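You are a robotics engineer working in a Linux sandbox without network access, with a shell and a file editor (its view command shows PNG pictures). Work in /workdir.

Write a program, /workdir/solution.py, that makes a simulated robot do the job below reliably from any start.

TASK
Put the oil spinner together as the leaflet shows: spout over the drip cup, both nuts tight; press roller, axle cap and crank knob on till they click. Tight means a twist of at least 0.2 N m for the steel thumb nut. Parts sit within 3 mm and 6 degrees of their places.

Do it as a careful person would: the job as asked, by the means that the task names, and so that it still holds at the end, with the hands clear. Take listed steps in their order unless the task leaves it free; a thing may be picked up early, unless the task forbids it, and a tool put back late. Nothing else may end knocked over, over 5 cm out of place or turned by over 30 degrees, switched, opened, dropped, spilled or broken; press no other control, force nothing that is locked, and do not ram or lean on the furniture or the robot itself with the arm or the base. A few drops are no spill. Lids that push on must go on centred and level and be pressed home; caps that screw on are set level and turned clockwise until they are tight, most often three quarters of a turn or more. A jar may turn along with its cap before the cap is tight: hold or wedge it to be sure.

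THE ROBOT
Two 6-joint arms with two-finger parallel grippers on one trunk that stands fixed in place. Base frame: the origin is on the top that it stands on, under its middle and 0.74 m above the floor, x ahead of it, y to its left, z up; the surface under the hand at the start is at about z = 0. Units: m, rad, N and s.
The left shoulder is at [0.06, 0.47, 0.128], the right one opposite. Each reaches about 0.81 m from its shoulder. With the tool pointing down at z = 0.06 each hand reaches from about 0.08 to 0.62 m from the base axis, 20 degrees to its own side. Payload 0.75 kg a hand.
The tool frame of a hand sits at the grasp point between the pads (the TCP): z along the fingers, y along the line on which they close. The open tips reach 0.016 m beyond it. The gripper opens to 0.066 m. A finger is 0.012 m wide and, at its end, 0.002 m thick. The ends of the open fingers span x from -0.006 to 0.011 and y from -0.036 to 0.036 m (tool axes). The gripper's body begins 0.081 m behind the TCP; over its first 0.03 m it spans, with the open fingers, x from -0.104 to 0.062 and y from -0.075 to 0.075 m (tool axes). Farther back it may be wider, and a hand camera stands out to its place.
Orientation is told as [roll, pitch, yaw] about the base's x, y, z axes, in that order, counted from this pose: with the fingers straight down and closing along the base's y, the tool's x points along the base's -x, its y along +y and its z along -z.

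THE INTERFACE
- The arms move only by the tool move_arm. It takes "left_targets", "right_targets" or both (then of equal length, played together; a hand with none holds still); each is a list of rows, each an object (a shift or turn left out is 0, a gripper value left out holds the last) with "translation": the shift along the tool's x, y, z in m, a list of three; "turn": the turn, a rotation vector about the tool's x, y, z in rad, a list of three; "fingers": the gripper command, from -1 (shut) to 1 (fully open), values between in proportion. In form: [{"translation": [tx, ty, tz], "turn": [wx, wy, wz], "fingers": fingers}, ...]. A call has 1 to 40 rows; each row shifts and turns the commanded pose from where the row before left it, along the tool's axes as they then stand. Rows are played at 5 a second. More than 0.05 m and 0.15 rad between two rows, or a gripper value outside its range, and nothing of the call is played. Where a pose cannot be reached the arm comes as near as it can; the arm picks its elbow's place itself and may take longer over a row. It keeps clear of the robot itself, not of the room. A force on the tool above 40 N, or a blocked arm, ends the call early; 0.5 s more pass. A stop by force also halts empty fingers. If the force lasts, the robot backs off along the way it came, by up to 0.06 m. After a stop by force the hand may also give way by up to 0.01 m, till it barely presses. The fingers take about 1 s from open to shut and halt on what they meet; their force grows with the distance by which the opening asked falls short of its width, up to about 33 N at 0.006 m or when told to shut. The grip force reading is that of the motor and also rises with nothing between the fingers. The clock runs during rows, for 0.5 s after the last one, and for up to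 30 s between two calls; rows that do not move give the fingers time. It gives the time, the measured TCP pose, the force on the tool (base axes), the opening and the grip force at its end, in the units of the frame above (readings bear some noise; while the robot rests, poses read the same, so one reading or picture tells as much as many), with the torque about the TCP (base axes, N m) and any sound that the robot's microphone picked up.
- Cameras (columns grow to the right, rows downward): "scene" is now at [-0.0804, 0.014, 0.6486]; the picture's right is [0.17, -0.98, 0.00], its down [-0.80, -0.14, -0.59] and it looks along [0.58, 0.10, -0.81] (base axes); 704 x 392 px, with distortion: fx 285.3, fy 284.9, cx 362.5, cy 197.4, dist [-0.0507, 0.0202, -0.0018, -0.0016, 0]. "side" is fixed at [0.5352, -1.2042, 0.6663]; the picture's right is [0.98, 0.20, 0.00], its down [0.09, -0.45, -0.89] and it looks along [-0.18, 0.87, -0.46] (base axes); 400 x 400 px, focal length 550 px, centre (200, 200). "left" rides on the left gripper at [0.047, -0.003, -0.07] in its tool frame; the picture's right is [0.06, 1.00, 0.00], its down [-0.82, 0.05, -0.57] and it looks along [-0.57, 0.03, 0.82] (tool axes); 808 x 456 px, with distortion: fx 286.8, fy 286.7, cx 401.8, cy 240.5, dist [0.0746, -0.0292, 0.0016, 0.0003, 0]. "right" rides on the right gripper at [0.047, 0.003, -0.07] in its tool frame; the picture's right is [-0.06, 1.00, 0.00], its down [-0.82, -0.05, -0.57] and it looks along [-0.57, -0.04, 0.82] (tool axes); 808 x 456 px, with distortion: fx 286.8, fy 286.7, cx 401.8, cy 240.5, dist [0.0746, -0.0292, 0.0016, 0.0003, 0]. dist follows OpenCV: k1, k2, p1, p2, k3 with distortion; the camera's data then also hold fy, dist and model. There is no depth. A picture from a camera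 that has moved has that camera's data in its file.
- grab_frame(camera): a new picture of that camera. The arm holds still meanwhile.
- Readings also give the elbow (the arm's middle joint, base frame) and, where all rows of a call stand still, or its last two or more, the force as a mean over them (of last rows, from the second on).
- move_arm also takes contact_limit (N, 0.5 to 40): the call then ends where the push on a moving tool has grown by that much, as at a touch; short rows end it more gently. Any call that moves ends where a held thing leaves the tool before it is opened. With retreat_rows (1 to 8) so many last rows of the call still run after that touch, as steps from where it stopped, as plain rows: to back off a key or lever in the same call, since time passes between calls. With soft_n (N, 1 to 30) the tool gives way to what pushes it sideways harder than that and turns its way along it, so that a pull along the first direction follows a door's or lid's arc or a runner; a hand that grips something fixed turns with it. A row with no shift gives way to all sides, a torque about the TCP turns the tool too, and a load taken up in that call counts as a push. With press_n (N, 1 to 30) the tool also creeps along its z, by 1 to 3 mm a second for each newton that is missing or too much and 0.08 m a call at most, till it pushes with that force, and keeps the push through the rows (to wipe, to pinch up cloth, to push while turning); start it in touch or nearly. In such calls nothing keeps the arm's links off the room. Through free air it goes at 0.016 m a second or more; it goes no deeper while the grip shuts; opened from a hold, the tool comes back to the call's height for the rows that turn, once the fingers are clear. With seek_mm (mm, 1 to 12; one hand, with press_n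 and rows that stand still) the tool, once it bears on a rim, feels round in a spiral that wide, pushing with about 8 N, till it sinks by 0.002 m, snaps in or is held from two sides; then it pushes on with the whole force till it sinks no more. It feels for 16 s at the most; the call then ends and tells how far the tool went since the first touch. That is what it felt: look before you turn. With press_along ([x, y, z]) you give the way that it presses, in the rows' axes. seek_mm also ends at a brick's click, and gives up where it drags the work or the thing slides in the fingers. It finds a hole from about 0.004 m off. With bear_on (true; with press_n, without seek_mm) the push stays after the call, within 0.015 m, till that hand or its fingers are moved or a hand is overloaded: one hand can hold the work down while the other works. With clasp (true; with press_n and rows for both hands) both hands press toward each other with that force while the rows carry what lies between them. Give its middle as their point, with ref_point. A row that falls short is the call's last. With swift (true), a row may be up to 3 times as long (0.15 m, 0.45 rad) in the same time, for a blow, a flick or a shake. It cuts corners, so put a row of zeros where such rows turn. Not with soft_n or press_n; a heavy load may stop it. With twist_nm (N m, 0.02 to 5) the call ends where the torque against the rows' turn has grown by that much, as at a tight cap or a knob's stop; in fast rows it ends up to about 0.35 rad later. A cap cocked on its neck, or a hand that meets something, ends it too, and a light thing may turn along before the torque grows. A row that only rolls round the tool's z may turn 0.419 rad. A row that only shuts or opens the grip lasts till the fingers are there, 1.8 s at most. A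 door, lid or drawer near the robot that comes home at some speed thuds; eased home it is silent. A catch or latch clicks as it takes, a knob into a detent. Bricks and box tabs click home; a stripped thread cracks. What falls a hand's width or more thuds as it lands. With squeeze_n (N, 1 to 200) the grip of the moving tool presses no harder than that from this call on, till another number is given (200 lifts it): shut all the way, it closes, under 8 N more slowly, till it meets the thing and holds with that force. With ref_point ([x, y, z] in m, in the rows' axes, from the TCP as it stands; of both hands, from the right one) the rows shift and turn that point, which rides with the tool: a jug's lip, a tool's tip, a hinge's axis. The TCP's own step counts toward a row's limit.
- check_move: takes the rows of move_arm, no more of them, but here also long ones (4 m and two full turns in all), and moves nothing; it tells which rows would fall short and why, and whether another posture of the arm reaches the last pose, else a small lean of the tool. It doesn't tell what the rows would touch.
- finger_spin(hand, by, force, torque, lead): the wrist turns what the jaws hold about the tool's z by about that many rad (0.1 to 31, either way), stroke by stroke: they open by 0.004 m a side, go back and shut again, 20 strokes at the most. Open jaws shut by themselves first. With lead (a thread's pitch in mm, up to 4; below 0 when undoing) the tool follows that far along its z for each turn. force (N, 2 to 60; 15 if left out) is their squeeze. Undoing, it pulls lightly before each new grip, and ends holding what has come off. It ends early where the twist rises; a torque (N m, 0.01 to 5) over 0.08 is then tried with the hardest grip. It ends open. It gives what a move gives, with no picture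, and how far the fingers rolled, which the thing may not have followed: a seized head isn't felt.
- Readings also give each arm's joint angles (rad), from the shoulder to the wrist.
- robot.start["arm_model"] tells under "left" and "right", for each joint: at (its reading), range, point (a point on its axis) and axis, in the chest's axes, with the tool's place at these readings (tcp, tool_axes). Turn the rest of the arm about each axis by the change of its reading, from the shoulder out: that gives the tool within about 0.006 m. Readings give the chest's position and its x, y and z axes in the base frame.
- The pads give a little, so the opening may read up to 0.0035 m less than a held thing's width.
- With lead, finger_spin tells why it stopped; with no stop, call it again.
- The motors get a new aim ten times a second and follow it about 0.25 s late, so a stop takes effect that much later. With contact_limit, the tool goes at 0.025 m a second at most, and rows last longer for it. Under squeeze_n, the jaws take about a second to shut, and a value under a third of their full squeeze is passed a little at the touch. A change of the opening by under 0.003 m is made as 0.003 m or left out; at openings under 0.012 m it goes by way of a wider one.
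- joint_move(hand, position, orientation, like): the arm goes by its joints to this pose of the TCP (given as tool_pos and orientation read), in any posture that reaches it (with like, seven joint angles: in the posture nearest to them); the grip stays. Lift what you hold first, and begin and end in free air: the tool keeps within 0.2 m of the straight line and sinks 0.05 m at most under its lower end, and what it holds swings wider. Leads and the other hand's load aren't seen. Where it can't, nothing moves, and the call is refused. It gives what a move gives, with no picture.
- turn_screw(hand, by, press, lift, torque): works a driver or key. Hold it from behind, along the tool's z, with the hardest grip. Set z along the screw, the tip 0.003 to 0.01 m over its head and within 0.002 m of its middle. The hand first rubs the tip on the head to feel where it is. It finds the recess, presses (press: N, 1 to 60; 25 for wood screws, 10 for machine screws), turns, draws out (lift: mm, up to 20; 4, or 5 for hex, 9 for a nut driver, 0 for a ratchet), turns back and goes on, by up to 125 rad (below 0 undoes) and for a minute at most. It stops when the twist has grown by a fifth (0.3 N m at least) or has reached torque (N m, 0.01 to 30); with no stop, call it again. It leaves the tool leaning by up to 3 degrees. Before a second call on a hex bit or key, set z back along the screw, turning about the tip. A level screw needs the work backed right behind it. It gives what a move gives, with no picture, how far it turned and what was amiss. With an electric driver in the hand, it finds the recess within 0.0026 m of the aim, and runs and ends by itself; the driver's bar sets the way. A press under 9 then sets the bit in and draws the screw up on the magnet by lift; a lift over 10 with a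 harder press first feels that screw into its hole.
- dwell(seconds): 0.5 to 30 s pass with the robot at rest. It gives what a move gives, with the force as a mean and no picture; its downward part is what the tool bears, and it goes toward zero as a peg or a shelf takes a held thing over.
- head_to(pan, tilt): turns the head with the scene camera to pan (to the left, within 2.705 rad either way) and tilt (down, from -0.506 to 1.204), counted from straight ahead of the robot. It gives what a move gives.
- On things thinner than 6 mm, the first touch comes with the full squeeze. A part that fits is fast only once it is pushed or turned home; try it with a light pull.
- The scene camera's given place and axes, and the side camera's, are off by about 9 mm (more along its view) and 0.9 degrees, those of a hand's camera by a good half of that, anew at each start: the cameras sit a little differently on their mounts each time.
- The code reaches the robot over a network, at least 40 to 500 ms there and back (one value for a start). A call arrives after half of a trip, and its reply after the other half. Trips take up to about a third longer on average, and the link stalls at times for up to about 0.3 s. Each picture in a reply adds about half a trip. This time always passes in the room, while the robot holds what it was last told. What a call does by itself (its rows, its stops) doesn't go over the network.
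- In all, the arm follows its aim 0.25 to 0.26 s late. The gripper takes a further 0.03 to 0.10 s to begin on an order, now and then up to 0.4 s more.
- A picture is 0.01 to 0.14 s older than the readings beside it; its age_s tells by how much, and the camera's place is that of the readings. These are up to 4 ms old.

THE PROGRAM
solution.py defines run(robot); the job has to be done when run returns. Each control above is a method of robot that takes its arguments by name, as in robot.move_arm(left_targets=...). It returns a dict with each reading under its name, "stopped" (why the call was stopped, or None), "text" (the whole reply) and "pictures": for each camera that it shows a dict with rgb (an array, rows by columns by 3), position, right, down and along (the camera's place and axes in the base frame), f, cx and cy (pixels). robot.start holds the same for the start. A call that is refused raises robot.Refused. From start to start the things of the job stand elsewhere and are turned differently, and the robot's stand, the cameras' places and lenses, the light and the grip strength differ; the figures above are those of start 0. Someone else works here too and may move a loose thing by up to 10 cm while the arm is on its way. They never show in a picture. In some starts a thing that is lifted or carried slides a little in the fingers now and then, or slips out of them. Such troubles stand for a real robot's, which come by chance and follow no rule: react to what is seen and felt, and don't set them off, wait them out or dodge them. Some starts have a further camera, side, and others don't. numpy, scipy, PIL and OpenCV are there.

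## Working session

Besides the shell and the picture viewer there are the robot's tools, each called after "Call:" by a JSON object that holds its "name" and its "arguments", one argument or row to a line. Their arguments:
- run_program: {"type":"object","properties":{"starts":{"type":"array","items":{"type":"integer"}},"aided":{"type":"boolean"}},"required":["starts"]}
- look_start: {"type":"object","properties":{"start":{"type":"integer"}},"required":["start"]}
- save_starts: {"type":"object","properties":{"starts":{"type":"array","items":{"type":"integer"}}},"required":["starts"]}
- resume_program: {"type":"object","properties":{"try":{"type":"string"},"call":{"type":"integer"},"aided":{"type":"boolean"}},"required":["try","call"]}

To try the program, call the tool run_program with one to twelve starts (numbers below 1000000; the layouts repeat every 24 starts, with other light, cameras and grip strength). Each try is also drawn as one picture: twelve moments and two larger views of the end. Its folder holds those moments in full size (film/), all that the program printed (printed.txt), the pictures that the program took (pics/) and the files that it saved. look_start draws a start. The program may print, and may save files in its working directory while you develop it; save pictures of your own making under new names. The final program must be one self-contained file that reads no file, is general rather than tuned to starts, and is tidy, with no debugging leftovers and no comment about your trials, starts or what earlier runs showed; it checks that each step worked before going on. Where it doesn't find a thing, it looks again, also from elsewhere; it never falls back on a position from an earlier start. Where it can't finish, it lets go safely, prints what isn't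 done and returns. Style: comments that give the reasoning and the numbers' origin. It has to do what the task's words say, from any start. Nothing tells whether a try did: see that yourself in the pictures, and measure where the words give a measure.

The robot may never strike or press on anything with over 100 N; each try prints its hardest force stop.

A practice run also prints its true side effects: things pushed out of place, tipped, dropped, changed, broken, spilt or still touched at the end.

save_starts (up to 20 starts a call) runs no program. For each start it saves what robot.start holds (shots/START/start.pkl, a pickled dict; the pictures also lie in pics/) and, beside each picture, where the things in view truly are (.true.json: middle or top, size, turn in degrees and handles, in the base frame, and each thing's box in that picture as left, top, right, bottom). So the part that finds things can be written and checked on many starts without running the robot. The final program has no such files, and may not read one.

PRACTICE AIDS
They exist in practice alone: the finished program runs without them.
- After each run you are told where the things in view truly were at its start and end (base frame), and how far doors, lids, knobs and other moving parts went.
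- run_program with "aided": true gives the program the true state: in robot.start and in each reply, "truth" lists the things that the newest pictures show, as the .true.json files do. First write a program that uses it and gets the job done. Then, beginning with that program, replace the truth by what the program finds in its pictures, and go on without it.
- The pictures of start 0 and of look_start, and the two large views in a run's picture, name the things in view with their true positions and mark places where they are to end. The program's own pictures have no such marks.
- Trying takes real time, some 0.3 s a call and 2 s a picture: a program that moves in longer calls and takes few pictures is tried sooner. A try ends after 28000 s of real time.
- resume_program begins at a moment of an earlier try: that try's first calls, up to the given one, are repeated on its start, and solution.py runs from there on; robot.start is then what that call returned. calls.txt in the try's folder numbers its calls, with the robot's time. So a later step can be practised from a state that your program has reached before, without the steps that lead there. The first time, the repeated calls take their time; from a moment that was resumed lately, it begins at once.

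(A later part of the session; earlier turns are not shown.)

```bash
cd /workdir; cat src/h_job.py
```

```text
# ---------------------------------------------------------------- the job

@dataclass(eq=False)
class Step:
    """One part's place. Heights are those of its foot, in mm, in the host's frame (the base's if there is none)."""

    part: Part
    x: float
    y: float
    seat: float          # where it comes to rest
    mouth: float         # where it first needs to be centred
    clear: float         # where it is well above what it goes onto
    host: Part = None
    clicks: bool = False

    @property
    def depth(self):
        return (self.mouth - self.seat) * MM

    @property
    def lift(self):
        return (self.clear - self.seat) * MM


STEPS = [
    Step(BUSH, 0, 0, 66, 101, 121),
    Step(CUP, 0, CUP_RING, 14, 18, 75),
    Step(DRUM, 0, 0, 50, 76, 118),
    Step(BASKET, 0, 0, 76, 101, 145),
    Step(LID, 0, 0, 48.5, 96, 115, BASKET),
    Step(SLEEVE, -POST, 0, 108, 168, 188),
    Step(SLEEVE, POST, 0, 108, 168, 188),
    Step(BAR, 0, 0, 148, 172, 191),
    Step(NUT, -POST, 0, 165.4, 168, 188),
    Step(NUT, POST, 0, 165.4, 168, 188),
    Step(WHEEL, AXLE, 0, 10, 41, 58, BAR),
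    Step(ROLLER, 0, 0, 11, 24, 43, BAR, clicks=True),
    Step(CAP, AXLE, 0, 33, 41, 59, BAR, clicks=True),
    Step(KNOB, CRANK, 0, 11, 25, 45, WHEEL, clicks=True)]

HOVER = 3.5 * MM    # over a pin while the part is centred; heights are known to about 1.5 mm
# Where to try next when a part lands on its pin's top. The chamfers catch it from 2 mm off.
SEARCH = [(0, 0), (0, 0)] + [(2 * MM * np.cos(a), 2 * MM * np.sin(a)) for a in np.array([0, 180, 90, 270]) * DEG]
PITCH, BAR_TOP = 1.25 * MM, 158 * MM    # of the studs' thread; where the nuts end
# Twists in N m beyond the joints' friction: of a nut that meets the bar, of a tight one, and the most to give it.
SNUG, TIGHT, FIRM = 0.12, 0.21, 0.3
ATTEMPTS = 7


@dataclass(eq=False)
class Load:
    """A part in the fingers. Frames are in the tool's frame."""

    part: Part
    pose: np.ndarray
    shown: np.ndarray = None    # the pose that fits its picture best, which is off a little but shows any slip
    support: float = 0.0        # of that fit


class Job(Bench):
    def __init__(self, robot):
        super().__init__(robot)
        self.failed = []        # tool poses at which something went wrong
        self.wrench = None      # the arm and the grasp that turn the latest nut

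    def seat_of(self, step, fitted=None):
        """The part's frame when fitted, in the base's frame."""
        host = next((thing.pose for thing in fitted or self.fitted if thing.part is step.host), EYE)
        return host @ shift(step.x * MM, step.y * MM, step.seat * MM)

    def nearest(self, things, step, seat):
        return min((thing for thing in things if thing.part is step.part), default=None,
                   key=lambda thing: length(thing.middle - (self.base @ seat)[:3, 3]))

    # ------------------------------------------------------------ measuring

    def measure_grip(self, arm, view):
        """Notes how the part sits in the fingers just after they have shut on it.

        One picture tells the lean of a small part badly, so that is taken over from how it stood on the table.
        The drum's thin wall rights itself between the pads, but the drum is large enough to show its lean.
        """
        held = arm.held
        pad, expected = view.tool @ shift(*pad_of(held.part)), view.tool @ held.pose
        spread = (2, 1, 2, 0.5, 0.5, 0.5) if held.part is DRUM else (0.2, 0.3, 0.5, 1.5, 0.7, 0.5)
        found = fit([view], held.part.body, expected, spread, reach=12 if held.part is DRUM else 9, pivot=pad)
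        free = fit([view], held.part.body, found.pose, (3, 6, 3, 3, 1, 3), reach=4, pivot=pad)
        note("grip", held.part.name, found.support, found.count, step_of(inv(pad) @ found.pose @ inv(expected) @ pad) / np.repeat([DEG, MM], 3),
             "free", free.support, step_of(inv(pad) @ free.pose @ inv(found.pose) @ pad) / np.repeat([DEG, MM], 3))
        show(view, [(held.part.body, found.pose)])
        held.pose, held.shown, held.support = inv(view.tool) @ found.pose, inv(view.tool) @ free.pose, free.support

    def track_load(self, arm, view):
        """Brings the held part's pose up to date if it has slid in the fingers; gives the angle that it turned."""
        held, body = arm.held, arm.held.part.body
        if arm.has_lost_load:
            raise Mishap(f"the {held.part.name} has left the fingers")
        pad, before = view.tool @ shift(*pad_of(held.part)), view.tool @ held.shown
        now = fit([view], body, before, (3, 6, 3, 3, 1, 3), reach=6, pivot=pad)
        if now.support < 0.8 * held.support:
            lean, x, z = grid(span(-18, 18, 3) * DEG, span(-4.5, 4.5, 1.5) * MM, span(-3, 11, 1) * MM)
            slid = view.best_motion(body, before, pad @ shift(x, 0, z) @ spin(Y, lean) @ inv(pad))
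            other = fit([view], body, slid, (3, 3, 3, 2, 1, 2), reach=4, pivot=pad)
            note("   wide", now.support, other.support, step_of(inv(pad) @ other.pose @ inv(before) @ pad) / np.repeat([DEG, MM], 3))
            now = other if other.support > now.support + 0.12 else now
        points, pixels, normals = view.outline(body, before)
        moved = ((view.project(apply(inv(view.pose) @ now.pose @ inv(before), points)) - pixels) * normals).sum(1)
        note("slip?", held.part.name, now.support, np.sqrt(np.mean(moved ** 2)), step_of(inv(pad) @ now.pose @ inv(before) @ pad) / np.repeat([DEG, MM], 3), arm.opening / MM)
        if np.mean(moved ** 2) < 1.5 ** 2:    # pixels; the fit wanders by less when only the background changes
            return 0.0
        note("SLIPPED")
        slide = inv(view.tool) @ now.pose @ inv(held.shown)
        held.pose, held.shown, held.support = slide @ held.pose, slide @ held.shown, now.support
        return length(step_of(slide)[:3])

    def measure_wheel(self, view, base, screen):
        """The wheel turns freely, so its crank pin is looked for anew."""
        wheel = next(thing for thing in self.fitted if thing.part is WHEEL)
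        seen = Thing(WHEEL, base @ wheel.pose)
        orient(seen, [view], screen.joined([(self.assembly(wheel), base)]))
        note("wheel", seen.oriented, step_of(inv(base @ wheel.pose) @ seen.pose) / np.repeat([DEG, MM], 3))
        if seen.oriented:
            wheel.pose = inv(base) @ seen.pose

    def sight_fitted(self, view, step):
        """The latest fitted part as the view shows it: in its seat or higher up its pin. And how much higher."""
        thing = self.fitted[-1]
        base = self.measure_base(view, self.base, Body().joined([(step.part.body, self.base @ thing.pose)]), thing)
        seat, others = base @ thing.pose, Body().joined([(self.assembly(thing), base)])
        pose = view.best_motion(step.part.body, seat, shift(z=span(-2 * MM, step.depth + 10 * MM, 0.5 * MM)), others)
        found = fit([view], step.part.body, pose, (1, 1, 0.01, 0.7, 0.7, 3), others, reach=4)
        seen = Thing(step.part, found.pose, merit_of(view, step.part, found, others, LENIENT))
        note("seated", step.part.name, seen.merit, found.support, found.count, step_of(inv(seat) @ found.pose) / np.repeat([DEG, MM], 3))
        show(view, [(step.part.body, found.pose), (self.assembly(thing), base)])
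        return seen, (inv(seat) @ found.pose)[Z, 3]

    # ------------------------------------------------------------ taking and putting down

    def take(self, thing, move, lift):
        arm, part = move.arm, thing.part
        self.approach(arm, thing.pose @ move.grasp, lift, open_for(part))
        self.measure(thing, arm.look())
        arm.glide(thing.pose @ move.grasp)
        self.measure(thing, arm.look())
        arm.settle(thing.pose @ move.grasp, pad_of(part), 1.5 * MM)
        arm.grip(0, squeeze_n=part.squeeze)
        note("gripped", part.name, arm.opening / MM, arm.reading("finger_force"))
        if not max(part.width / 2, part.width - 4) < arm.opening / MM < part.width + 2:
            raise Mishap(f"the fingers did not shut on the {part.name}")
        grip = inv(arm.pose) @ thing.pose
        self.loose.remove(thing)
        arm.held, arm.moves = Load(part, shift(y=-apply(grip @ move.grasp, pad_of(part))[Y]) @ grip), 0
        self.measure_grip(arm, arm.look())
        arm.withdraw()

    def let_go(self, arm):
        arm.grip(open_for(arm.held.part))
        arm.held, arm.moves = None, 0
        arm.withdraw()

    def set_down(self, arm, target=None):
        """Puts the held part on the table, at the target or wherever it suits."""
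        part, router = arm.held.part, Router.for_held(arm, self.failed)
        stop, grasp, price = router.cheapest_of([router.stop(target, self.room())] if target is not None else [])
        if not np.isfinite(price):
            stop, grasp, price = router.cheapest_of(router.spots(self.room(), part.rests))
        if not np.isfinite(price):
            raise Mishap(f"no place to put the {part.name} down")
        pose = stop.pose @ grasp @ arm.held.pose
        self.approach(arm, pose @ inv(arm.held.pose), stop.lift)
        self.track_load(arm, arm.look())
        arm.glide(shift(z=4 * MM) @ pose @ inv(arm.held.pose))
        arm.glide(shift(z=-1.5 * MM) @ pose @ inv(arm.held.pose), 0.2, free=False)
        self.loose.append(Thing(part, pose))
        self.let_go(arm)
        self.measure(self.loose[-1], arm.look())
        return self.loose[-1]

    def bring(self, thing, step):
        """Gets the thing into a hand that can fit it; gives the last move."""
        for _ in range(4):
            if not thing.oriented:
                self.inspect(thing)
            room, router = self.room(thing), Router.for_loose(self.arms, thing, self.failed)
            seat = self.base @ self.seat_of(step)
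            aside, rise = length((thing.pose - seat)[:2, 3]), (thing.pose - seat)[Z, 3]
            start = router.stop(thing.pose, room, max(lift_for(step.part), step.lift - rise) if aside < 5 * MM else None)
            move = router.first_move(start, self.goal_for(router, step, room, seat))
            if move is None:
                break
            note("move", thing.part.name, move.arm.side, move.final, np.arctan2(-(thing.pose @ move.grasp)[Z, X], -(thing.pose @ move.grasp)[Z, Z]) / DEG)
            self.take(thing, move, start.lift)
            if move.final:
                return move
            thing = self.set_down(move.arm, move.target)
        raise Mishap(f"no grip takes the {thing.part.name} to its place")

    def goal_for(self, router, step, room, seat):
        """The router's stop at the step's place. For a nut the grasps are priced by the strokes that they allow."""
        extra = 0.0
        if step.part is NUT:
            arcs = np.array([[-np.diff(free_arc(arm, room, seat, grasp, open_for(NUT)))[0] if 0 <= tilt < 50 * DEG else 0.0
                              for grasp, tilt in zip(router.grasps[0], TILTS)] for arm in self.arms])
            extra = np.where(arcs > 0.7, 40 / (arcs + 0.01) + 25 * (TILTS != 0), np.inf)[:, None]
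            extra -= extra.min()
        return router.stop(seat, room, step.lift, extra)

    def make_way(self):
        """Moves to free places those parts that the growing spinner would box in before their turn comes."""
        fitted, waiting = [], list(self.loose)
        for step in STEPS:
            seat = self.seat_of(step, fitted)
            thing = self.nearest(waiting, step, seat)
            if thing:
                waiting.remove(thing)
                spinner = [(BASE, self.base)] + [(other.part.body, self.base @ other.pose) for other in fitted]
                router = Router.for_loose(self.arms, thing, self.failed)
                later = self.room(things=spinner + [(other.part.body, other.pose) for other in waiting])
                price = router.cheapest_of([router.stop(thing.pose, later)])[2]
                note("later", thing.part.name, price)
                if price > 4 and router.cheapest_of([router.stop(thing.pose, self.room(thing))])[2] < price - 1:
                    if not thing.oriented and thing.lean:
                        self.inspect(thing)
                    start = router.stop(thing.pose, self.room(thing))
                    goal = router.stop(self.base @ seat, self.room(things=spinner + self.things(thing)[1:]), step.lift)
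                    move = router.first_move(start, goal, direct=False)
                    if move:
                        self.take(thing, move, start.lift)
                        waiting.append(self.set_down(move.arm, move.target))
                        waiting[-1].oriented = thing.oriented
            fitted.append(Thing(step.part, seat))

    # ------------------------------------------------------------ fitting

    def mount(self, arm, step, heading):
        """Centres the held part over its place and lowers it there. Gives the base as seen from close by."""
        held, part, base = arm.held, step.part, self.base

        def seat():
            return base @ self.seat_of(step) @ spin(Z, heading)

        def tool_at(height, aside=(0, 0)):
            return seat() @ shift(*aside, height) @ inv(held.pose)

        def height():
            return (inv(seat()) @ arm.pose @ held.pose)[Z, 3]

        def measure():
            view = arm.look()
            if self.track_load(arm, view) > 8 * DEG:    # more than the way in was planned for
                raise Mishap(f"the {part.name} has turned in the fingers")
            screen = Body().joined([(part.body, view.tool @ held.pose)])
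            found = self.measure_base(view, base, screen)
            if step.host is WHEEL:
                self.measure_wheel(view, found, screen)
            show(view, [(part.body, view.tool @ held.pose), (self.assembly(), found)])
            note("   off", step_of(inv(found @ self.seat_of(step) @ spin(Z, heading)) @ view.tool @ held.pose) / np.repeat([DEG, MM], 3))
            return found

        self.approach(arm, tool_at(0), step.lift)
        base = measure()
        if base is self.base and self.spot_moved_base() is not None:    # the hand's camera did not make it out
            raise Mishap("the base has been moved")
        for aside in SEARCH:
            arm.glide(tool_at(step.depth + HOVER, aside), 0.3)
            base = measure()
            miss = arm.settle(tool_at(step.depth + HOVER, aside), held.pose[:3, 3], 0.7 * MM, (2 if part.is_round else 0.3) * DEG)
            note("settled", miss / MM, (height() - step.depth) / MM)
            arm.glide(tool_at(max(step.depth - 9 * MM, -MM), aside), 0.15, free=False)
            note("in", (height() - step.depth) / MM, step_of(inv(seat()) @ arm.pose @ held.pose) / np.repeat([DEG, MM], 3), arm.reading("contact_force"))
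            if step.depth < 5 * MM or height() < step.depth - 3 * MM:
                break
            note("BLOCKED")
            measure()
            arm.glide(tool_at(step.depth + 3 * HOVER), 0.3)
        else:
            raise Mishap(f"the {part.name} does not go onto its pin")
        if step.depth > 8 * MM:
            arm.glide(tool_at(0), 0.2, free=False)
            note("down", step_of(inv(seat()) @ arm.pose @ held.pose) / np.repeat([DEG, MM], 3), arm.reading("contact_force"))
        # The fork leaves the spout two degrees either way, and holds it 13 mm up if it lands on a prong.
        for turn in np.array([3, -3, 6, -6, 9, -9]) * DEG:
            if part is DRUM and height() > 6.5 * MM:
                note("FORK", turn / DEG)
                arm.glide(tool_at(18 * MM), 0.3, free=False)
                heading = turn
                arm.glide(tool_at(18 * MM), 0.2, free=False)
                arm.glide(tool_at(0), 0.2, free=False)
        if step.clicks:
            self.press(arm, tool_at(0))
        return base

    def press(self, arm, home):
        """Aims deeper and deeper below the home pose until the part clicks; the wrist is kept from giving way."""
        wish = home
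        while "snap" not in self.link.heard:
            if arm.reading("contact_force")[Z] > 34 or (home - wish)[Z, 3] > 60 * MM or self.link.reply["stopped"]:
                raise Mishap(f"the {arm.held.part.name} does not click")
            righting = nudge(np.r_[0.5 * step_of(home @ inv(arm.pose))[:3], 0, 0, -4 * MM])
            wish = about(apply(wish @ arm.held.pose, (0, 0, 0)), righting) @ wish
            arm.drive(arm.solve(wish)[0], free=False)
            note("press", (home - wish)[Z, 3] / MM, step_of(inv(home @ arm.held.pose) @ arm.pose @ arm.held.pose) / np.repeat([DEG, MM], 3), arm.reading("contact_force"))
        arm.drive(arm.solve(home)[0], free=False)

    def tighten(self, base=None):
        """Screws the latest nut down in strokes. The base is given if the fingers are on the nut already."""
        (arm, grasp), nut, opening = self.wrench, self.fitted[-1], open_for(NUT)
        upright = grasp[Z, Z] < -0.999
        high, low = free_arc(arm, self.room(nut), self.base @ nut.pose, grasp, opening)
        if high - low < 0.6:
            raise Mishap("there is no room to turn the nut")

        def hand(heading, rise=0.0):
            return base @ nut.pose @ spin(Z, heading) @ shift(z=rise) @ grasp

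        def heading():
            return low - 0.2 + (yaw_of(inv(base @ nut.pose) @ arm.pose @ inv(grasp)) - low + 0.2) % (2 * np.pi)

        def swing(end, rate, rise=0.0):
            start = heading()
            path = arm.solve(hand(start + eased(int(abs(end - start) / rate) + 2) * (end - start), rise))[0]
            if upright:    # only the last joint has to move
                path = np.c_[np.tile(arm.angles[:5], (len(path), 1)), path[:, 5]]
            return path

        def turns_left():
            return (nut.pose[Z, 3] - BAR_TOP) / PITCH

        def regrip(room_needed):
            arm.grip(opening)
            if heading() - low < room_needed and upright:
                arm.drive(swing(high, 0.4))
            elif heading() - low < room_needed:
                arm.drive(np.vstack([arm.straight(hand(heading(), 18 * MM)), swing(high, 0.13, 18 * MM)]))
                arm.glide(hand(high), 0.3)
            miss = arm.settle(hand(min(heading(), high)), pad_of(NUT), 0.7 * MM, 4 * DEG)
            arm.grip(0)
            note("   regrip", miss / MM, arm.opening / MM)
            if abs(arm.opening / MM - NUT.width) > 3:
                raise Mishap("the fingers did not shut on the nut")

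        def stroke(end, rate, twist):
            """Whether the nut took the twist."""
            start = heading()
            stopped = arm.drive(swing(end, rate), free=False, twist_nm=twist)["stopped"] or ""
            nut.pose[Z, 3] = max(nut.pose[Z, 3] - (start - heading()) / (2 * np.pi) * PITCH, BAR_TOP)
            note("stroke", twist, start - heading(), turns_left(), stopped[:50], arm.reading("wrist_torque"), arm.reading("contact_force"),
                 step_of(inv(hand(heading())) @ arm.pose) / np.repeat([DEG, MM], 3), arm.opening / MM)
            return "torque" in stopped

        if base is None:
            base = self.base
            self.approach(arm, hand(high), STEPS[len(self.fitted) - 1].lift, opening)
            base = self.measure_base(arm.look(), base)
            arm.glide(hand(high), 0.3)
            regrip(0)
        arm.held = None
        # The thread may catch up to two turns late.
        for _ in range(int((turns_left() + 2) * 2 * np.pi / (high - low)) + 6):
            # A stop comes a quarter of a second late, so the last turn is made slowly. The pads slip over a
            # seated nut at little more than the twist that is asked, and then it rolls out of them. So the last
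            # strokes are short: one of its twelve flats and a little more.
            if stroke(low, 0.4 if upright and turns_left() > 1.8 else 0.11, SNUG):
                regrip(0.6)
                if stroke(heading() - 0.6, 0.1, TIGHT) and turns_left() < 1:
                    regrip(0.6)
                    stroke(heading() - 0.55, 0.1, FIRM)
                    arm.grip(opening)
                    arm.withdraw()
                    return arm
            regrip(0.7 * (high - low))
        raise Mishap("the nut does not get tight")

    def place(self, step):
        """Fetches the step's part and puts it in its place; a nut is screwed down, too."""
        part, seat = step.part, self.base @ self.seat_of(step)
        self.recount()
        thing = self.nearest(self.loose, step, self.seat_of(step))
        if thing is None:
            raise Mishap(f"the {part.name} is nowhere to be seen")
        move = self.bring(thing, step)
        arm, heading = move.arm, 0.0
        if part is NUT:
            self.wrench = arm, spin(Z, -yaw_of(move.grasp @ DOWNWARD)) @ move.grasp
            heading = free_arc(arm, self.room(), seat, self.wrench[1], open_for(NUT))[0] - yaw_of(move.grasp @ DOWNWARD)
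        elif part.is_round:
            router = Router.for_held(arm, self.failed)
            _, grasp, price = router.cheapest_of([router.stop(seat, self.room(), step.lift)])
            if not np.isfinite(price):
                raise Mishap(f"the {part.name} cannot be fitted with this grip")
            heading = yaw_of(grasp @ arm.held.pose)
        self.link.heard = ""
        try:
            base = self.mount(arm, step, heading)
        except Mishap:
            if arm.errand and arm.has_lost_load:    # it may have dropped onto its pin; the check will tell
                self.fitted.append(Thing(part, self.seat_of(step)))
            raise
        self.fitted.append(Thing(part, self.seat_of(step)))
        if part is NUT:
            self.tighten(base)
        else:
            self.let_go(arm)
        return arm

    def check(self, step, view=None):
        """Makes sure that the part sits in its place; else it counts as a loose one again."""
        thing, sights = self.fitted[-1], []
        placed = Thing(step.part, self.base @ thing.pose)
        for _ in range(3):
            view = view or self.look_closely(placed, step.part.body, EYE[None], self.around(thing))
            sights.append(self.sight_fitted(view, step))
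            seen, rise = sights[-1]
            if seen.merit > 0.8 * CONVINCING and rise < 3.5 * MM:    # heights are seen to about 2.5 mm
                break
            view = None
        else:
            note("NOT SEATED")
            self.fitted.pop()
            seen, rise = max(sights, key=lambda sight: sight[0].merit)
            if seen.merit > CONVINCING:
                self.loose.append(seen)
            self.last_seen, self.tumbled = seen.middle, True
            raise Mishap(f"the {step.part.name} does not sit in its place")
        if step.part is DRUM:
            view = self.look_closely(placed, DRUM.mark, EYE[None], self.around(thing))
            orient(placed, [view], self.around(thing))
            note("drum yaw", placed.oriented, step_of(inv(self.base @ thing.pose) @ placed.pose) / np.repeat([DEG, MM], 3))
            if placed.oriented and abs(yaw_of(inv(self.base) @ placed.pose)) > 12 * DEG:    # beside the fork
                self.fitted.pop()
                self.loose.append(placed)
                raise Mishap("the spout is not over the cup")

    def do(self, step):
        """Does the step, or what is left of it."""
        if len(self.fitted) > STEPS.index(step):
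            self.check(step)
            if step.part is NUT:
                return self.check(step, self.tighten().look())
            if not step.clicks or "snap" in self.link.heard:
                return None
            self.loose.append(Thing(step.part, self.base @ self.fitted.pop().pose))
        return self.check(step, self.place(step).look())

    # ------------------------------------------------------------ when things go wrong

    def recount(self):
        """Searches for the parts that are neither fitted nor known to lie somewhere."""
        missing = [step.part for step in STEPS]
        for thing in self.loose + self.fitted:
            missing.remove(thing.part)
        if missing:
            self.search(missing)

    def recover(self):
        """Gets both hands empty and up in the free air, and makes sure where the base is."""
        for arm in self.arms:
            if arm.has_lost_load:
                self.last_seen, self.tumbled, arm.held = arm.pose[:3, 3], True, None
            if arm.errand:
                self.failed.append(arm.errand[0])
                if not arm.held:
                    arm.grip(min(max(arm.opening + 2 * PLAY, 40 * MM), FULL_OPENING))
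                arm.withdraw(free=False)
        if self.base is not None:
            self.go_home()
        if self.head is not None:
            self.follow_base()
        for arm in self.arms:
            if arm.held:
                thing = self.set_down(arm)
                thing.oriented = thing.part.mark is None

    def persist(self, action, *arguments):
        for attempt in range(ATTEMPTS):
            try:
                if attempt:
                    self.recover()
                return action(*arguments)
            except Mishap as mishap:
                print(f"Trouble: {mishap}.")
                note("MISHAP", mishap)
        raise Mishap(f"it went wrong {ATTEMPTS} times")
```

```bash
cd /workdir; cat src/c_vision.py src/d_find.py
```

```text
# ---------------------------------------------------------------- pictures

# The outline of a finger as the hand's camera sees it (tool frame, mm, y outwards from the pad), fitted to
# pictures at several openings: its far edge, its tip and its near edge.
FINGER_EDGES = np.array([[(-3.6, 0.5, 9.3), (-21.2, 5.4, -38.8)],
                         [(9.3, 0.0, 14.8), (3.3, 0.0, 14.75)],
                         [(15.3, 17.7, -21.3), (7.6, 0.5, 17.4)]])

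# Brightness and two colour differences.
OPPONENTS = np.float32([[1 / 3, 1, 0.5], [1 / 3, -1, 0.5], [1 / 3, 0, -1]])


def finger_edges(opening, side):
    return (FINGER_EDGES + [0, opening / MM / 2, 0]) * [1, side, 1]


class View:
    """One picture. pose is the camera's frame in the room; a hand's camera also has a mount and fingers in view."""

    def __init__(self, picture, opening=None):
        self.rgb = cv2.GaussianBlur(picture["rgb"].astype(np.float32), (0, 0), 0.7)
        self.tones = np.sqrt(self.rgb + 10) @ OPPONENTS    # the root evens out the grain of dark and light places
        self.size = np.array(self.rgb.shape[1::-1])
        self.focal = np.array([picture["f"], picture.get("fy", picture["f"])])
        self.centre = np.array([picture["cx"], picture["cy"]])
        self.distortion = picture.get("dist", np.zeros(5))
        axes = Rotation.from_matrix(np.column_stack([picture["right"], picture["down"], picture["along"]]))
        self.read = self.pose = frame(axes.as_matrix(), picture["position"])
        self.opening, self.mount = opening, None

    @cached_property
    def tint(self):
        """Logs of brightness, of red to green and of blue to green, counted from those of the bare table."""
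        logs = np.log(self.rgb + 4) @ np.float32([[1 / 3, 1, 0], [1 / 3, -1, -1], [1 / 3, 0, 1]])
        points = apply(inv(self.pose), np.column_stack(grid(span(0.03, 0.6, 0.01), span(-0.55, 0.6, 0.01), [0])))
        samples = np.vstack([self.sample(logs, self.project(points[self.shows(points)])), (np.log(120), 0, 0)])
        return logs - np.median(samples[length(samples[:, 1:]) < 0.28], axis=0).astype(np.float32)    # it is grey

    def project(self, points):
        """Pixels of points in the camera's frame."""
        depth = np.maximum(points[..., Z], MM)
        x, y = np.clip(points[..., X] / depth, -2.2, 2.2), np.clip(points[..., Y] / depth, -1.4, 1.4)
        k1, k2, p1, p2, k3 = self.distortion
        r2 = np.minimum(x * x + y * y, 3.2)    # beyond the picture's corners the polynomial would fold back
        gain = 1 + r2 * (k1 + r2 * (k2 + r2 * k3))
        return self.centre + self.focal * np.stack([x * gain + 2 * p1 * x * y + p2 * (r2 + 2 * x * x),
                                                    y * gain + p1 * (r2 + 2 * y * y) + 2 * p2 * x * y], -1)

    def shows(self, points):
        """Which points (camera's frame) lie within the picture and not behind the fingers."""
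        pixels = self.project(points)
        seen = (points[..., Z] > 0.02) & (pixels > 5).all(-1) & (pixels < self.size - 6).all(-1)
        if self.mount is not None:
            rays = unit(points @ self.mount[:3, :3].T)
            for side in (-1, 1):
                edges = finger_edges(self.opening, side) * MM - self.mount[:3, 3]
                normals = unit(np.cross(edges[:, 0], edges[:, 1]))
                normals *= np.sign(normals @ edges[[2, 0, 0], [0, 1, 1]].T).diagonal()[:, None]
                seen &= (rays @ normals.T < -0.012).any(-1)    # 0.012 rad is some three pixels
            # The fingers' roots come into view from the sides as they shut.
            wide = (self.opening / 2 + 7 * MM) / (19 * MM)
            seen &= (rays[..., X] > -0.42 * rays[..., Z]) | (abs(rays[..., Y]) < wide * rays[..., Z])
        return seen

    def sample(self, image, pixels):
        flat = pixels.reshape(-1, 2).astype(np.float32)
        padded = np.resize(flat, (len(flat) // 1024 + 1, 1024, 2))    # remap takes 32767 rows or columns at most
        values = cv2.remap(image, padded, None, cv2.INTER_LINEAR, borderMode=cv2.BORDER_REPLICATE)
        return values.reshape((-1,) + image.shape[2:])[:len(flat)].reshape(pixels.shape[:-1] + image.shape[2:])

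    def density(self, pose):
        """Points per metre of outline that make one every 2.5 pixels."""
        return 0.4 * self.focal[0] / max(length(self.pose[:3, 3] - pose[:3, 3]), 0.08)

    def outline(self, body, pose, others=None):
        """The body's edges that show: points (room), their pixels and the edges' normals in the picture."""
        eye = self.pose[:3, 3]
        points, tangents = body.outline(apply(inv(pose), eye), self.density(pose))
        points, tangents = apply(pose, points), tangents @ pose[:3, :3].T
        seen = self.shows(apply(inv(self.pose), points))
        if others is not None:
            seen[seen] = ~others.hides(eye, points[seen])
        return points[seen], *self.trace(points[seen], tangents[seen])

    def trace(self, points, tangents):
        """The pixels of points on edges (room), and the edges' normals in the picture."""
        pixels, ahead = self.project(apply(inv(self.pose), np.array([points, points + 1e-4 * tangents])))
        return pixels, unit(ahead - pixels)[:, ::-1] * (1, -1)

    def edges_near(self, pixels, normals, reach):
        """How far along each normal the likeliest edge lies (pixels), and how strong it is (0 to 1)."""
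        steps = np.arange(-reach - 1, reach + 1.01, 0.5)
        across = pixels[:, None] + steps[:, None] * normals[:, None]
        along = np.c_[-normals[:, Y], normals[:, X]][:, None]
        profile = sum(self.sample(self.tones, across + k * along) for k in (-1, 0, 1)) / 3
        slope = length(profile[:, 4:] - profile[:, :-4])
        before, here, after, steps = slope[:, :-2], slope[:, 1:-1], slope[:, 2:], steps[3:-3]
        peak = (here > before) & (here >= after) & (here > 0.25)    # the grain stays under 0.25
        merit = peak * np.sqrt(np.minimum(here, 2.5)) * np.exp(-0.5 * (steps / (0.6 * reach)) ** 2)
        best = np.arange(len(pixels)), merit.argmax(1)
        summit = 0.25 * (before - after)[best] / np.minimum((before + after - 2 * here)[best], -1e-6)
        return np.where(peak[best], steps[best[1]] + summit, 0), peak[best] * np.minimum(here[best] / 1.5, 1)

    def best_motion(self, body, pose, motions, others=None, image=None, blur=1.0):
        """The pose after that one of the motions (room) which brings the body's outline onto the most contrast."""
        points, _, normals = self.outline(body, pose, others)
        if len(points) < 6:
            return pose
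        keep = slice(None, None, len(points) // 200 + 1)
        points, offset = points[keep], 1.5 * blur * normals[keep]
        image = cv2.GaussianBlur(self.tones if image is None else image, (0, 0), blur)
        merit = []
        for some in np.array_split(motions, len(motions) // 1000 + 1):
            pixels = self.project(apply(inv(self.pose) @ some, points))
            change = self.sample(image, pixels + offset) - self.sample(image, pixels - offset)
            merit.append(np.minimum(length(change.reshape(change.shape[:2] + (-1,))), 1.5).mean(1))
        return motions[np.concatenate(merit).argmax()] @ pose


@dataclass
class Fit:
    pose: np.ndarray
    support: float        # the share of the outline that lies on an edge of the picture
    count: int            # the points of the outline that show
    weight: np.ndarray    # 6 x 6, how firmly the picture holds the pose (inverse covariance)


def fit(views, body, pose, spread, others=None, reach=6, expected=None, pivot=None):
    """Moves the body until its outline lies on the edges in the pictures.

    spread (three turns in degrees, three shifts in mm, in the pivot's frame) tells how far it may be from the
    expected pose; reach is how many pixels its outline may be off at first.
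    """
    expected = pose if expected is None else expected
    pivot = shift(*expected[:3, 3]) if pivot is None else pivot
    prior = np.diag(1 / (np.array(spread) * np.repeat([DEG, MM], 3)) ** 2)
    for reach in [r for r in (12, 9, 6, 4) if r <= reach] + [3, 2, 2]:
        rates, gaps, strengths = [], [], []
        for view in views:
            points, pixels, normals = view.outline(body, pose, others)
            gap, strength = view.edges_near(pixels, normals, reach)
            seen = inv(view.pose)
            pull = np.column_stack([((view.project(apply(seen, points + 1e-5 * axis)) - pixels) * normals).sum(1)
                                    for axis in pivot[:3, :3].T]) / 1e-5
            rates.append(np.c_[np.cross(apply(inv(pivot), points), pull), pull])
            gaps.append(gap)
            strengths.append(strength)
        rate, gap, strength = np.vstack(rates), np.concatenate(gaps), np.concatenate(strengths)
        if len(gap) < 6:
            return Fit(expected, 0.0, 0, np.zeros((6, 6)))
        strayed, step = step_of(inv(pivot) @ pose @ inv(expected) @ pivot), np.zeros(6)
        for _ in range(5):
            # Points on another edge count for little; neighbours err alike, so each is trusted to a pixel only.
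            trust = strength / (1 + ((gap - rate @ step) / (0.17 * reach)) ** 2)
            weight = rate.T @ (trust[:, None] * rate)
            step = np.linalg.solve(weight + prior, rate.T @ (trust * gap) - prior @ strayed)
        pose = pivot @ nudge(step) @ inv(pivot) @ pose
    return Fit(pose, np.mean((abs(gap - rate @ step) < 0.7) & (strength > 0)), len(gap), weight)


# ---------------------------------------------------------------- finding things

# The bounds of each colour's tint (see View.tint), from pictures of the parts in many lights.
COLOURS = {"green": [(-1.2, -0.6, -0.5), (0.3, -0.15, -0.08)], "blue": [(-1.2, -0.6, 0.15), (0.3, -0.1, 0.8)],
           "red": [(-1.2, 0.68, -0.35), (0.3, 1.6, 0.1)], "orange": [(-1.2, 0.33, -1.2), (0.3, 0.75, -0.25)],
           "tan": [(-0.7, 0.08, -0.5), (0.6, 0.32, -0.14)], "yellow": [(-1.4, 0.05, -3), (0.3, 0.4, -0.5)],
           "black": [(-3, -0.06, -0.06), (-0.55, 0.06, 0.06)], "white": [(0, -0.05, -0.08), (0.9, 0.06, 0.05)],
           "steel": [(-0.65, -0.05, -0.05), (0.4, 0.05, 0.05)]}

# The table is mapped from straight above, at the heights where the parts have their top edges.
CELL = 2 * MM
MAP_X, MAP_Y = np.arange(-0.02, 0.72, CELL), np.arange(-0.62, 0.68, CELL)
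MAP_LEVELS = np.array([12, 26, 42, 80]) * MM
CONVINCING = 0.3    # the merit from which a thing counts as seen
LENIENT = 3.5       # how much more the colour of a thing that is expected may differ: shadows and reflections


@dataclass(eq=False)
class Thing:
    part: Part
    pose: np.ndarray         # in the room while it is loose, in the tool's frame while held, else in the base's
    merit: float = 1.0       # how well the pictures bear it out, from 0 to 1
    oriented: bool = True    # false until its mark has been seen

    @property
    def middle(self):
        return apply(self.pose, (0, 0, self.part.height / 2))

    @property
    def lean(self):
        return round(lean_of(self.pose) / LYING) * LYING


def likeness(tint, colour, slack=1.0):
    low, high = np.float32(COLOURS[colour])
    beyond = np.maximum(np.maximum(low - tint, tint - high), 0)
    return np.exp(-((beyond / np.float32([0.15, 0.05, 0.05]) / slack) ** 2).sum(-1))


class Map:
    """The views' tints, projected onto one level and blended; near and steep views count most."""

    def __init__(self, views, level, screen=None):
        points = np.column_stack(grid(MAP_X[::4], MAP_Y[::4], [level]))
        fine = np.stack(np.meshgrid(np.arange(len(MAP_Y)) / 4, np.arange(len(MAP_X)) / 4), -1).astype(np.float32)
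        total, weights = 0, 1e-3
        for view in views:
            eye, local = view.pose[:3, 3], apply(inv(view.pose), points)
            weight = view.shows(local) * ((eye[Z] - level) / length(local) ** 2) ** 3
            if screen:
                weight[weight > 0] *= ~screen.hides(eye, points[weight > 0])
            coarse = np.c_[view.project(local), weight].reshape(len(MAP_X[::4]), -1, 3).astype(np.float32)
            coarse[..., 2] = cv2.erode(coarse[..., 2], np.ones((3, 3)))
            coarse = cv2.remap(coarse, fine, None, cv2.INTER_LINEAR, borderMode=cv2.BORDER_REPLICATE)
            total = total + coarse[..., 2:] * cv2.remap(view.tint, coarse[..., :2].copy(), None, cv2.INTER_LINEAR)
            weights = weights + coarse[..., 2:]
        self.tint = total / weights

    @cached_property
    def edges(self):
        """The products of the slopes, scaled so that a clear edge gives 1 across itself and 0 along itself."""
        x, y = np.gradient(self.tint, axis=(0, 1))
        products = np.array([(x * x).sum(-1), 2 * (x * y).sum(-1), (y * y).sum(-1)])
        return products / (products[0] + products[2] + 0.04 ** 2)

    @staticmethod
    def mean_over(image, points, weights=1.0):
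        """For each cell, the mean of the image over the points laid out round that cell."""
        cells = np.round(points[:, :2] / CELL).astype(int)
        half = abs(cells).max()
        kernel = np.zeros((2 * half + 1, 2 * half + 1), np.float32)
        np.add.at(kernel, tuple((cells + half).T), weights / len(points))
        return cv2.filter2D(image, -1, kernel, borderType=cv2.BORDER_CONSTANT)

    def filled(self, face, colour, poses):
        """For each cell, how much of the face has the colour in the best of the poses, and which pose that is."""
        coloured = likeness(self.tint, colour)
        scores = [self.mean_over(coloured, apply(pose, face)) for pose in poses]
        return np.max(scores, 0), np.argmax(scores, 0)

    def outlined(self, body):
        """For each cell, how much of the upright body's outline lies along edges."""
        points, tangents = body.outline(np.array([0, 0, 9.0]), 2 / CELL)
        x, y, _ = tangents.T
        return sum(self.mean_over(image, points, weights) for image, weights in zip(self.edges, (y * y, -x * y, x * x)))


def peaks(scores, count):
    """The highest cells that lie 20 mm apart, if they come near the best: their indices and their shifts."""
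    scores = cv2.GaussianBlur(scores, (0, 0), 1)
    scores = scores * (scores >= cv2.dilate(scores, np.ones((21, 21))))
    cells = [np.unravel_index(k, scores.shape) for k in np.argsort(-scores, None)[:count]]
    return [(cell, shift(MAP_X[cell[0]], MAP_Y[cell[1]])) for cell in cells if scores[cell] > max(0.6 * scores.max(), 0.1)]


def nearest_views(views, point, count):
    """The views that show the point largest and from most nearly above."""
    views = [view for view in views if view.shows(apply(inv(view.pose), [point]))[0]]
    return sorted(views, key=lambda view: length(view.pose[:3, 3] - point) ** 2 / (view.pose[Z, 3] - point[Z]))[:count]


def merit_of(view, part, found, others, slack):
    """How far a fit is borne out by edges and colour, from 0 to 1; it is less where little of the part shows."""
    eye, face = view.pose[:3, 3], apply(found.pose, part.face)
    face = apply(inv(view.pose), face[~others.joined([(part.body, found.pose)]).hides(eye, face)])
    colours = likeness(view.sample(view.tint, view.project(face[view.shows(face)])), part.colour, slack)
    whole = len(part.body.outline(apply(inv(found.pose), eye), view.density(found.pose))[0])
    return found.support * colours.sum() / (len(colours) + 1) * min(found.count / min(0.6 * whole, 60), 1)


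def weigh(view, thing, others, doubt, slack=LENIENT):
    """The thing as one view shows it, when its place on the table is known to within doubt (mm)."""
    part = thing.part
    has_heading = part is BAR or thing.lean == LYING
    yaws = span(-1, 1, 0.34) * (4 if part is BAR else 12) * DEG if has_heading else [0]
    x, y, yaw = grid(*[span(-doubt, doubt, doubt / 6) * MM] * 2, yaws)
    pose = view.best_motion(part.body, thing.pose, about(thing.middle, shift(x, y) @ spin(Z, yaw)), others)
    found = fit([view], part.body, pose, (0.01, 0.01, 5 if has_heading else 0.01, 4, 4, 0.2), others, reach=4)
    return Thing(part, found.pose, merit_of(view, part, found, others, slack), thing.oriented)


def mark_outlines(thing, mark, turns, eye, density, others):
    """What the eye would see of the thing's mark after each of the turns: points, tangents, the turn's number."""
    part, found = thing.part, []
    for number, pose in enumerate(thing.pose @ turns):
        points, tangents = mark.outline(apply(inv(pose), eye), density)
        found.append(np.c_[apply(pose, points), tangents @ pose[:3, :3].T, np.full(len(points), number)])
    found = np.vstack(found)
    found = found[~others.joined([(part.body, thing.pose)]).hides(eye, found[:, :3])]
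    return found[:, :3], found[:, 3:6], found[:, 6].astype(int)


def orient(thing, views, others):
    """Turns the thing so that its mark lies where the views show it. Gives the turns that are still open.

    Each view votes for a turn where the mark would lie on edges, and against it where it would lie on none.
    """
    part, votes, sights = thing.part, [np.zeros(len(thing.part.turns))], [None]
    for view in views:
        seen = weigh(view, thing, others, 3)
        if seen.merit > CONVINCING:
            density = view.density(seen.pose)
            points, tangents, numbers = mark_outlines(seen, part.mark, part.turns, view.pose[:3, 3], density, others)
            shown = view.shows(apply(inv(view.pose), points))
            pixels, normals = view.trace(points[shown], tangents[shown])
            change = length(view.sample(view.tones, pixels + 1.5 * normals) - view.sample(view.tones, pixels - 1.5 * normals))
            whole = len(part.mark.outline(np.array([0, 0, -1.0]), density)[0])
            votes.append(np.bincount(numbers[shown], np.minimum(change, 1.5) - 0.7, len(part.turns)) / whole)
            sights.append((view, seen))
    scores = np.sum(votes, 0)
    best = scores.argmax()
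    turns = inv(part.turns[best]) @ part.turns
    rivals = (length(step_of(turns)[:, :3]) > 25 * DEG) & (scores > scores[best] - 0.25)
    thing.pose, thing.oriented = thing.pose @ part.turns[best], not rivals.any()
    note("orient", part.name, np.array(votes)[1:, best], scores[length(step_of(turns)[:, :3]) > 25 * DEG].max())
    clearest = sights[np.array(votes)[:, best].argmax()]
    if thing.oriented and clearest and part.turns is ANY_YAW:
        view, seen = clearest
        thing.pose = fit([view], part.body, seen.pose @ part.turns[best], (0.01, 0.01, 2, 1, 1, 0.5), others, reach=3).pose
    return np.vstack([EYE[None], turns[rivals]])


def overlap(one, other):
    """Whether two things would be in the same place."""
    plans = [cKDTree(apply(thing.pose, thing.part.body.cloud)[:, :2]) for thing in (one, other)]
    return min(plans[0].query(other.middle[:2])[0], plans[1].query(one.middle[:2])[0]) < 9 * MM


def find(parts, views, known, screen, tumbled=False):
    """Things for as many of the parts as the views show, apart from the known bodies (body, pose).

    Colour and outline on the map propose places; fitting the part to the best views of each decides.
    """
    maps, others, proposals = {}, Body().joined(known), []
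    taken = cKDTree(np.vstack([apply(pose, body.cloud) for body, pose in known]))
    free = taken.query(np.column_stack(grid(MAP_X[::2], MAP_Y[::2], [0.012])), distance_upper_bound=8 * MM)[0] > 1
    free = cv2.resize(free.reshape(len(MAP_X[::2]), -1).astype(np.float32), (len(MAP_Y), len(MAP_X)))
    for part in dict.fromkeys(parts):
        for lean in part.rests[:2 if tumbled else 1]:
            yaws = np.arange(0, 180, 7.5 if part is BAR else 20) if part is BAR or lean == LYING else np.zeros(1)
            poses = spin(Z, yaws * DEG) @ part.resting(lean)
            level = abs(MAP_LEVELS - apply(poses[0], part.face)[:, Z].max() + 3 * MM).argmin()
            if level not in maps:
                maps[level] = Map(views, MAP_LEVELS[level], screen)
            scores, which = maps[level].filled(part.face, part.colour, poses)
            if len(poses) == 1:
                scores *= maps[level].outlined(part.body)
            for cell, place in peaks(scores * free, 5):
                thing = Thing(part, place @ poses[which[cell]], oriented=part.mark is None)
                seen = sorted((weigh(view, thing, others, 7, 1) for view in nearest_views(views, thing.middle, 3)),
                              key=lambda thing: -thing.merit)
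                if seen:
                    seen[0].merit = np.mean([thing.merit for thing in seen[:2]])
                    proposals.append(seen[0])
    found, wanted = [], list(parts)
    for thing in sorted(proposals, key=lambda thing: -thing.merit):
        if thing.merit > CONVINCING and thing.part in wanted and not any(overlap(thing, other) for other in found):
            wanted.remove(thing.part)
            found.append(thing)
    return found


def find_base(view, body):
    """The best fit of the base, with what is fitted to it, to a green plate in the view."""
    poses, plate = spin(Z, np.arange(0, 360, 10) * DEG), Body(BASE.shapes[0][0]).surface(6 * MM)
    scores, which = Map([view], 12 * MM).filled(plate, "green", poses)
    x, y, yaw = grid(*[span(-18, 18, 3) * MM] * 2, span(-9, 9, 1.5) * DEG)
    fits = [Fit(EYE, 0.0, 0, EYE)]
    for cell, place in peaks(scores, 2):
        middle = apply(place @ poses[which[cell]], plate.mean(0))
        for turn in HEADINGS[::6]:    # the plate's plan alone hardly tells its sides apart
            pose = about(middle, spin(Z, turn)) @ place @ poses[which[cell]]
            pose = view.best_motion(body, pose, about(middle, shift(x, y) @ spin(Z, yaw)), blur=1.5)
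            fits.append(fit([view], body, pose, (0.7, 0.7, 5, 15, 15, 8), reach=6))
    note("base fits", np.array([f.support for f in fits]))
    return max(fits, key=lambda found: found.support)


def find_leaflet(view):
    """The leaflet, which faces the robot: the place of its sheet that is bright inside and has the table before it."""
    x, y = grid(span(0.3, 0.66, 0.004), span(-0.3, 0.3, 0.006))
    along, across = grid(span(4, 304, 20) * MM, span(-204, 204, 34) * MM)
    inside = apply(LEAFLET.shapes[0][1], np.c_[along, across, 0 * along])
    border = inside[(along < 5 * MM) | ((abs(across) > 200 * MM) & (along < 0.09))]
    outside = border + np.where(border[:, :1] < 5 * MM, (-10 * MM, 0, -8 * MM), np.sign(border * (0, 1, 0)) * 14 * MM)
    light = [view.sample(view.tint[..., 0], view.project(apply(inv(view.pose) @ shift(x, y), points))) for points in (border, outside)]
    best = np.clip(light[0] - light[1], -0.3, 0.3).mean(1).argmax()
    return shift(x[best], y[best])
```

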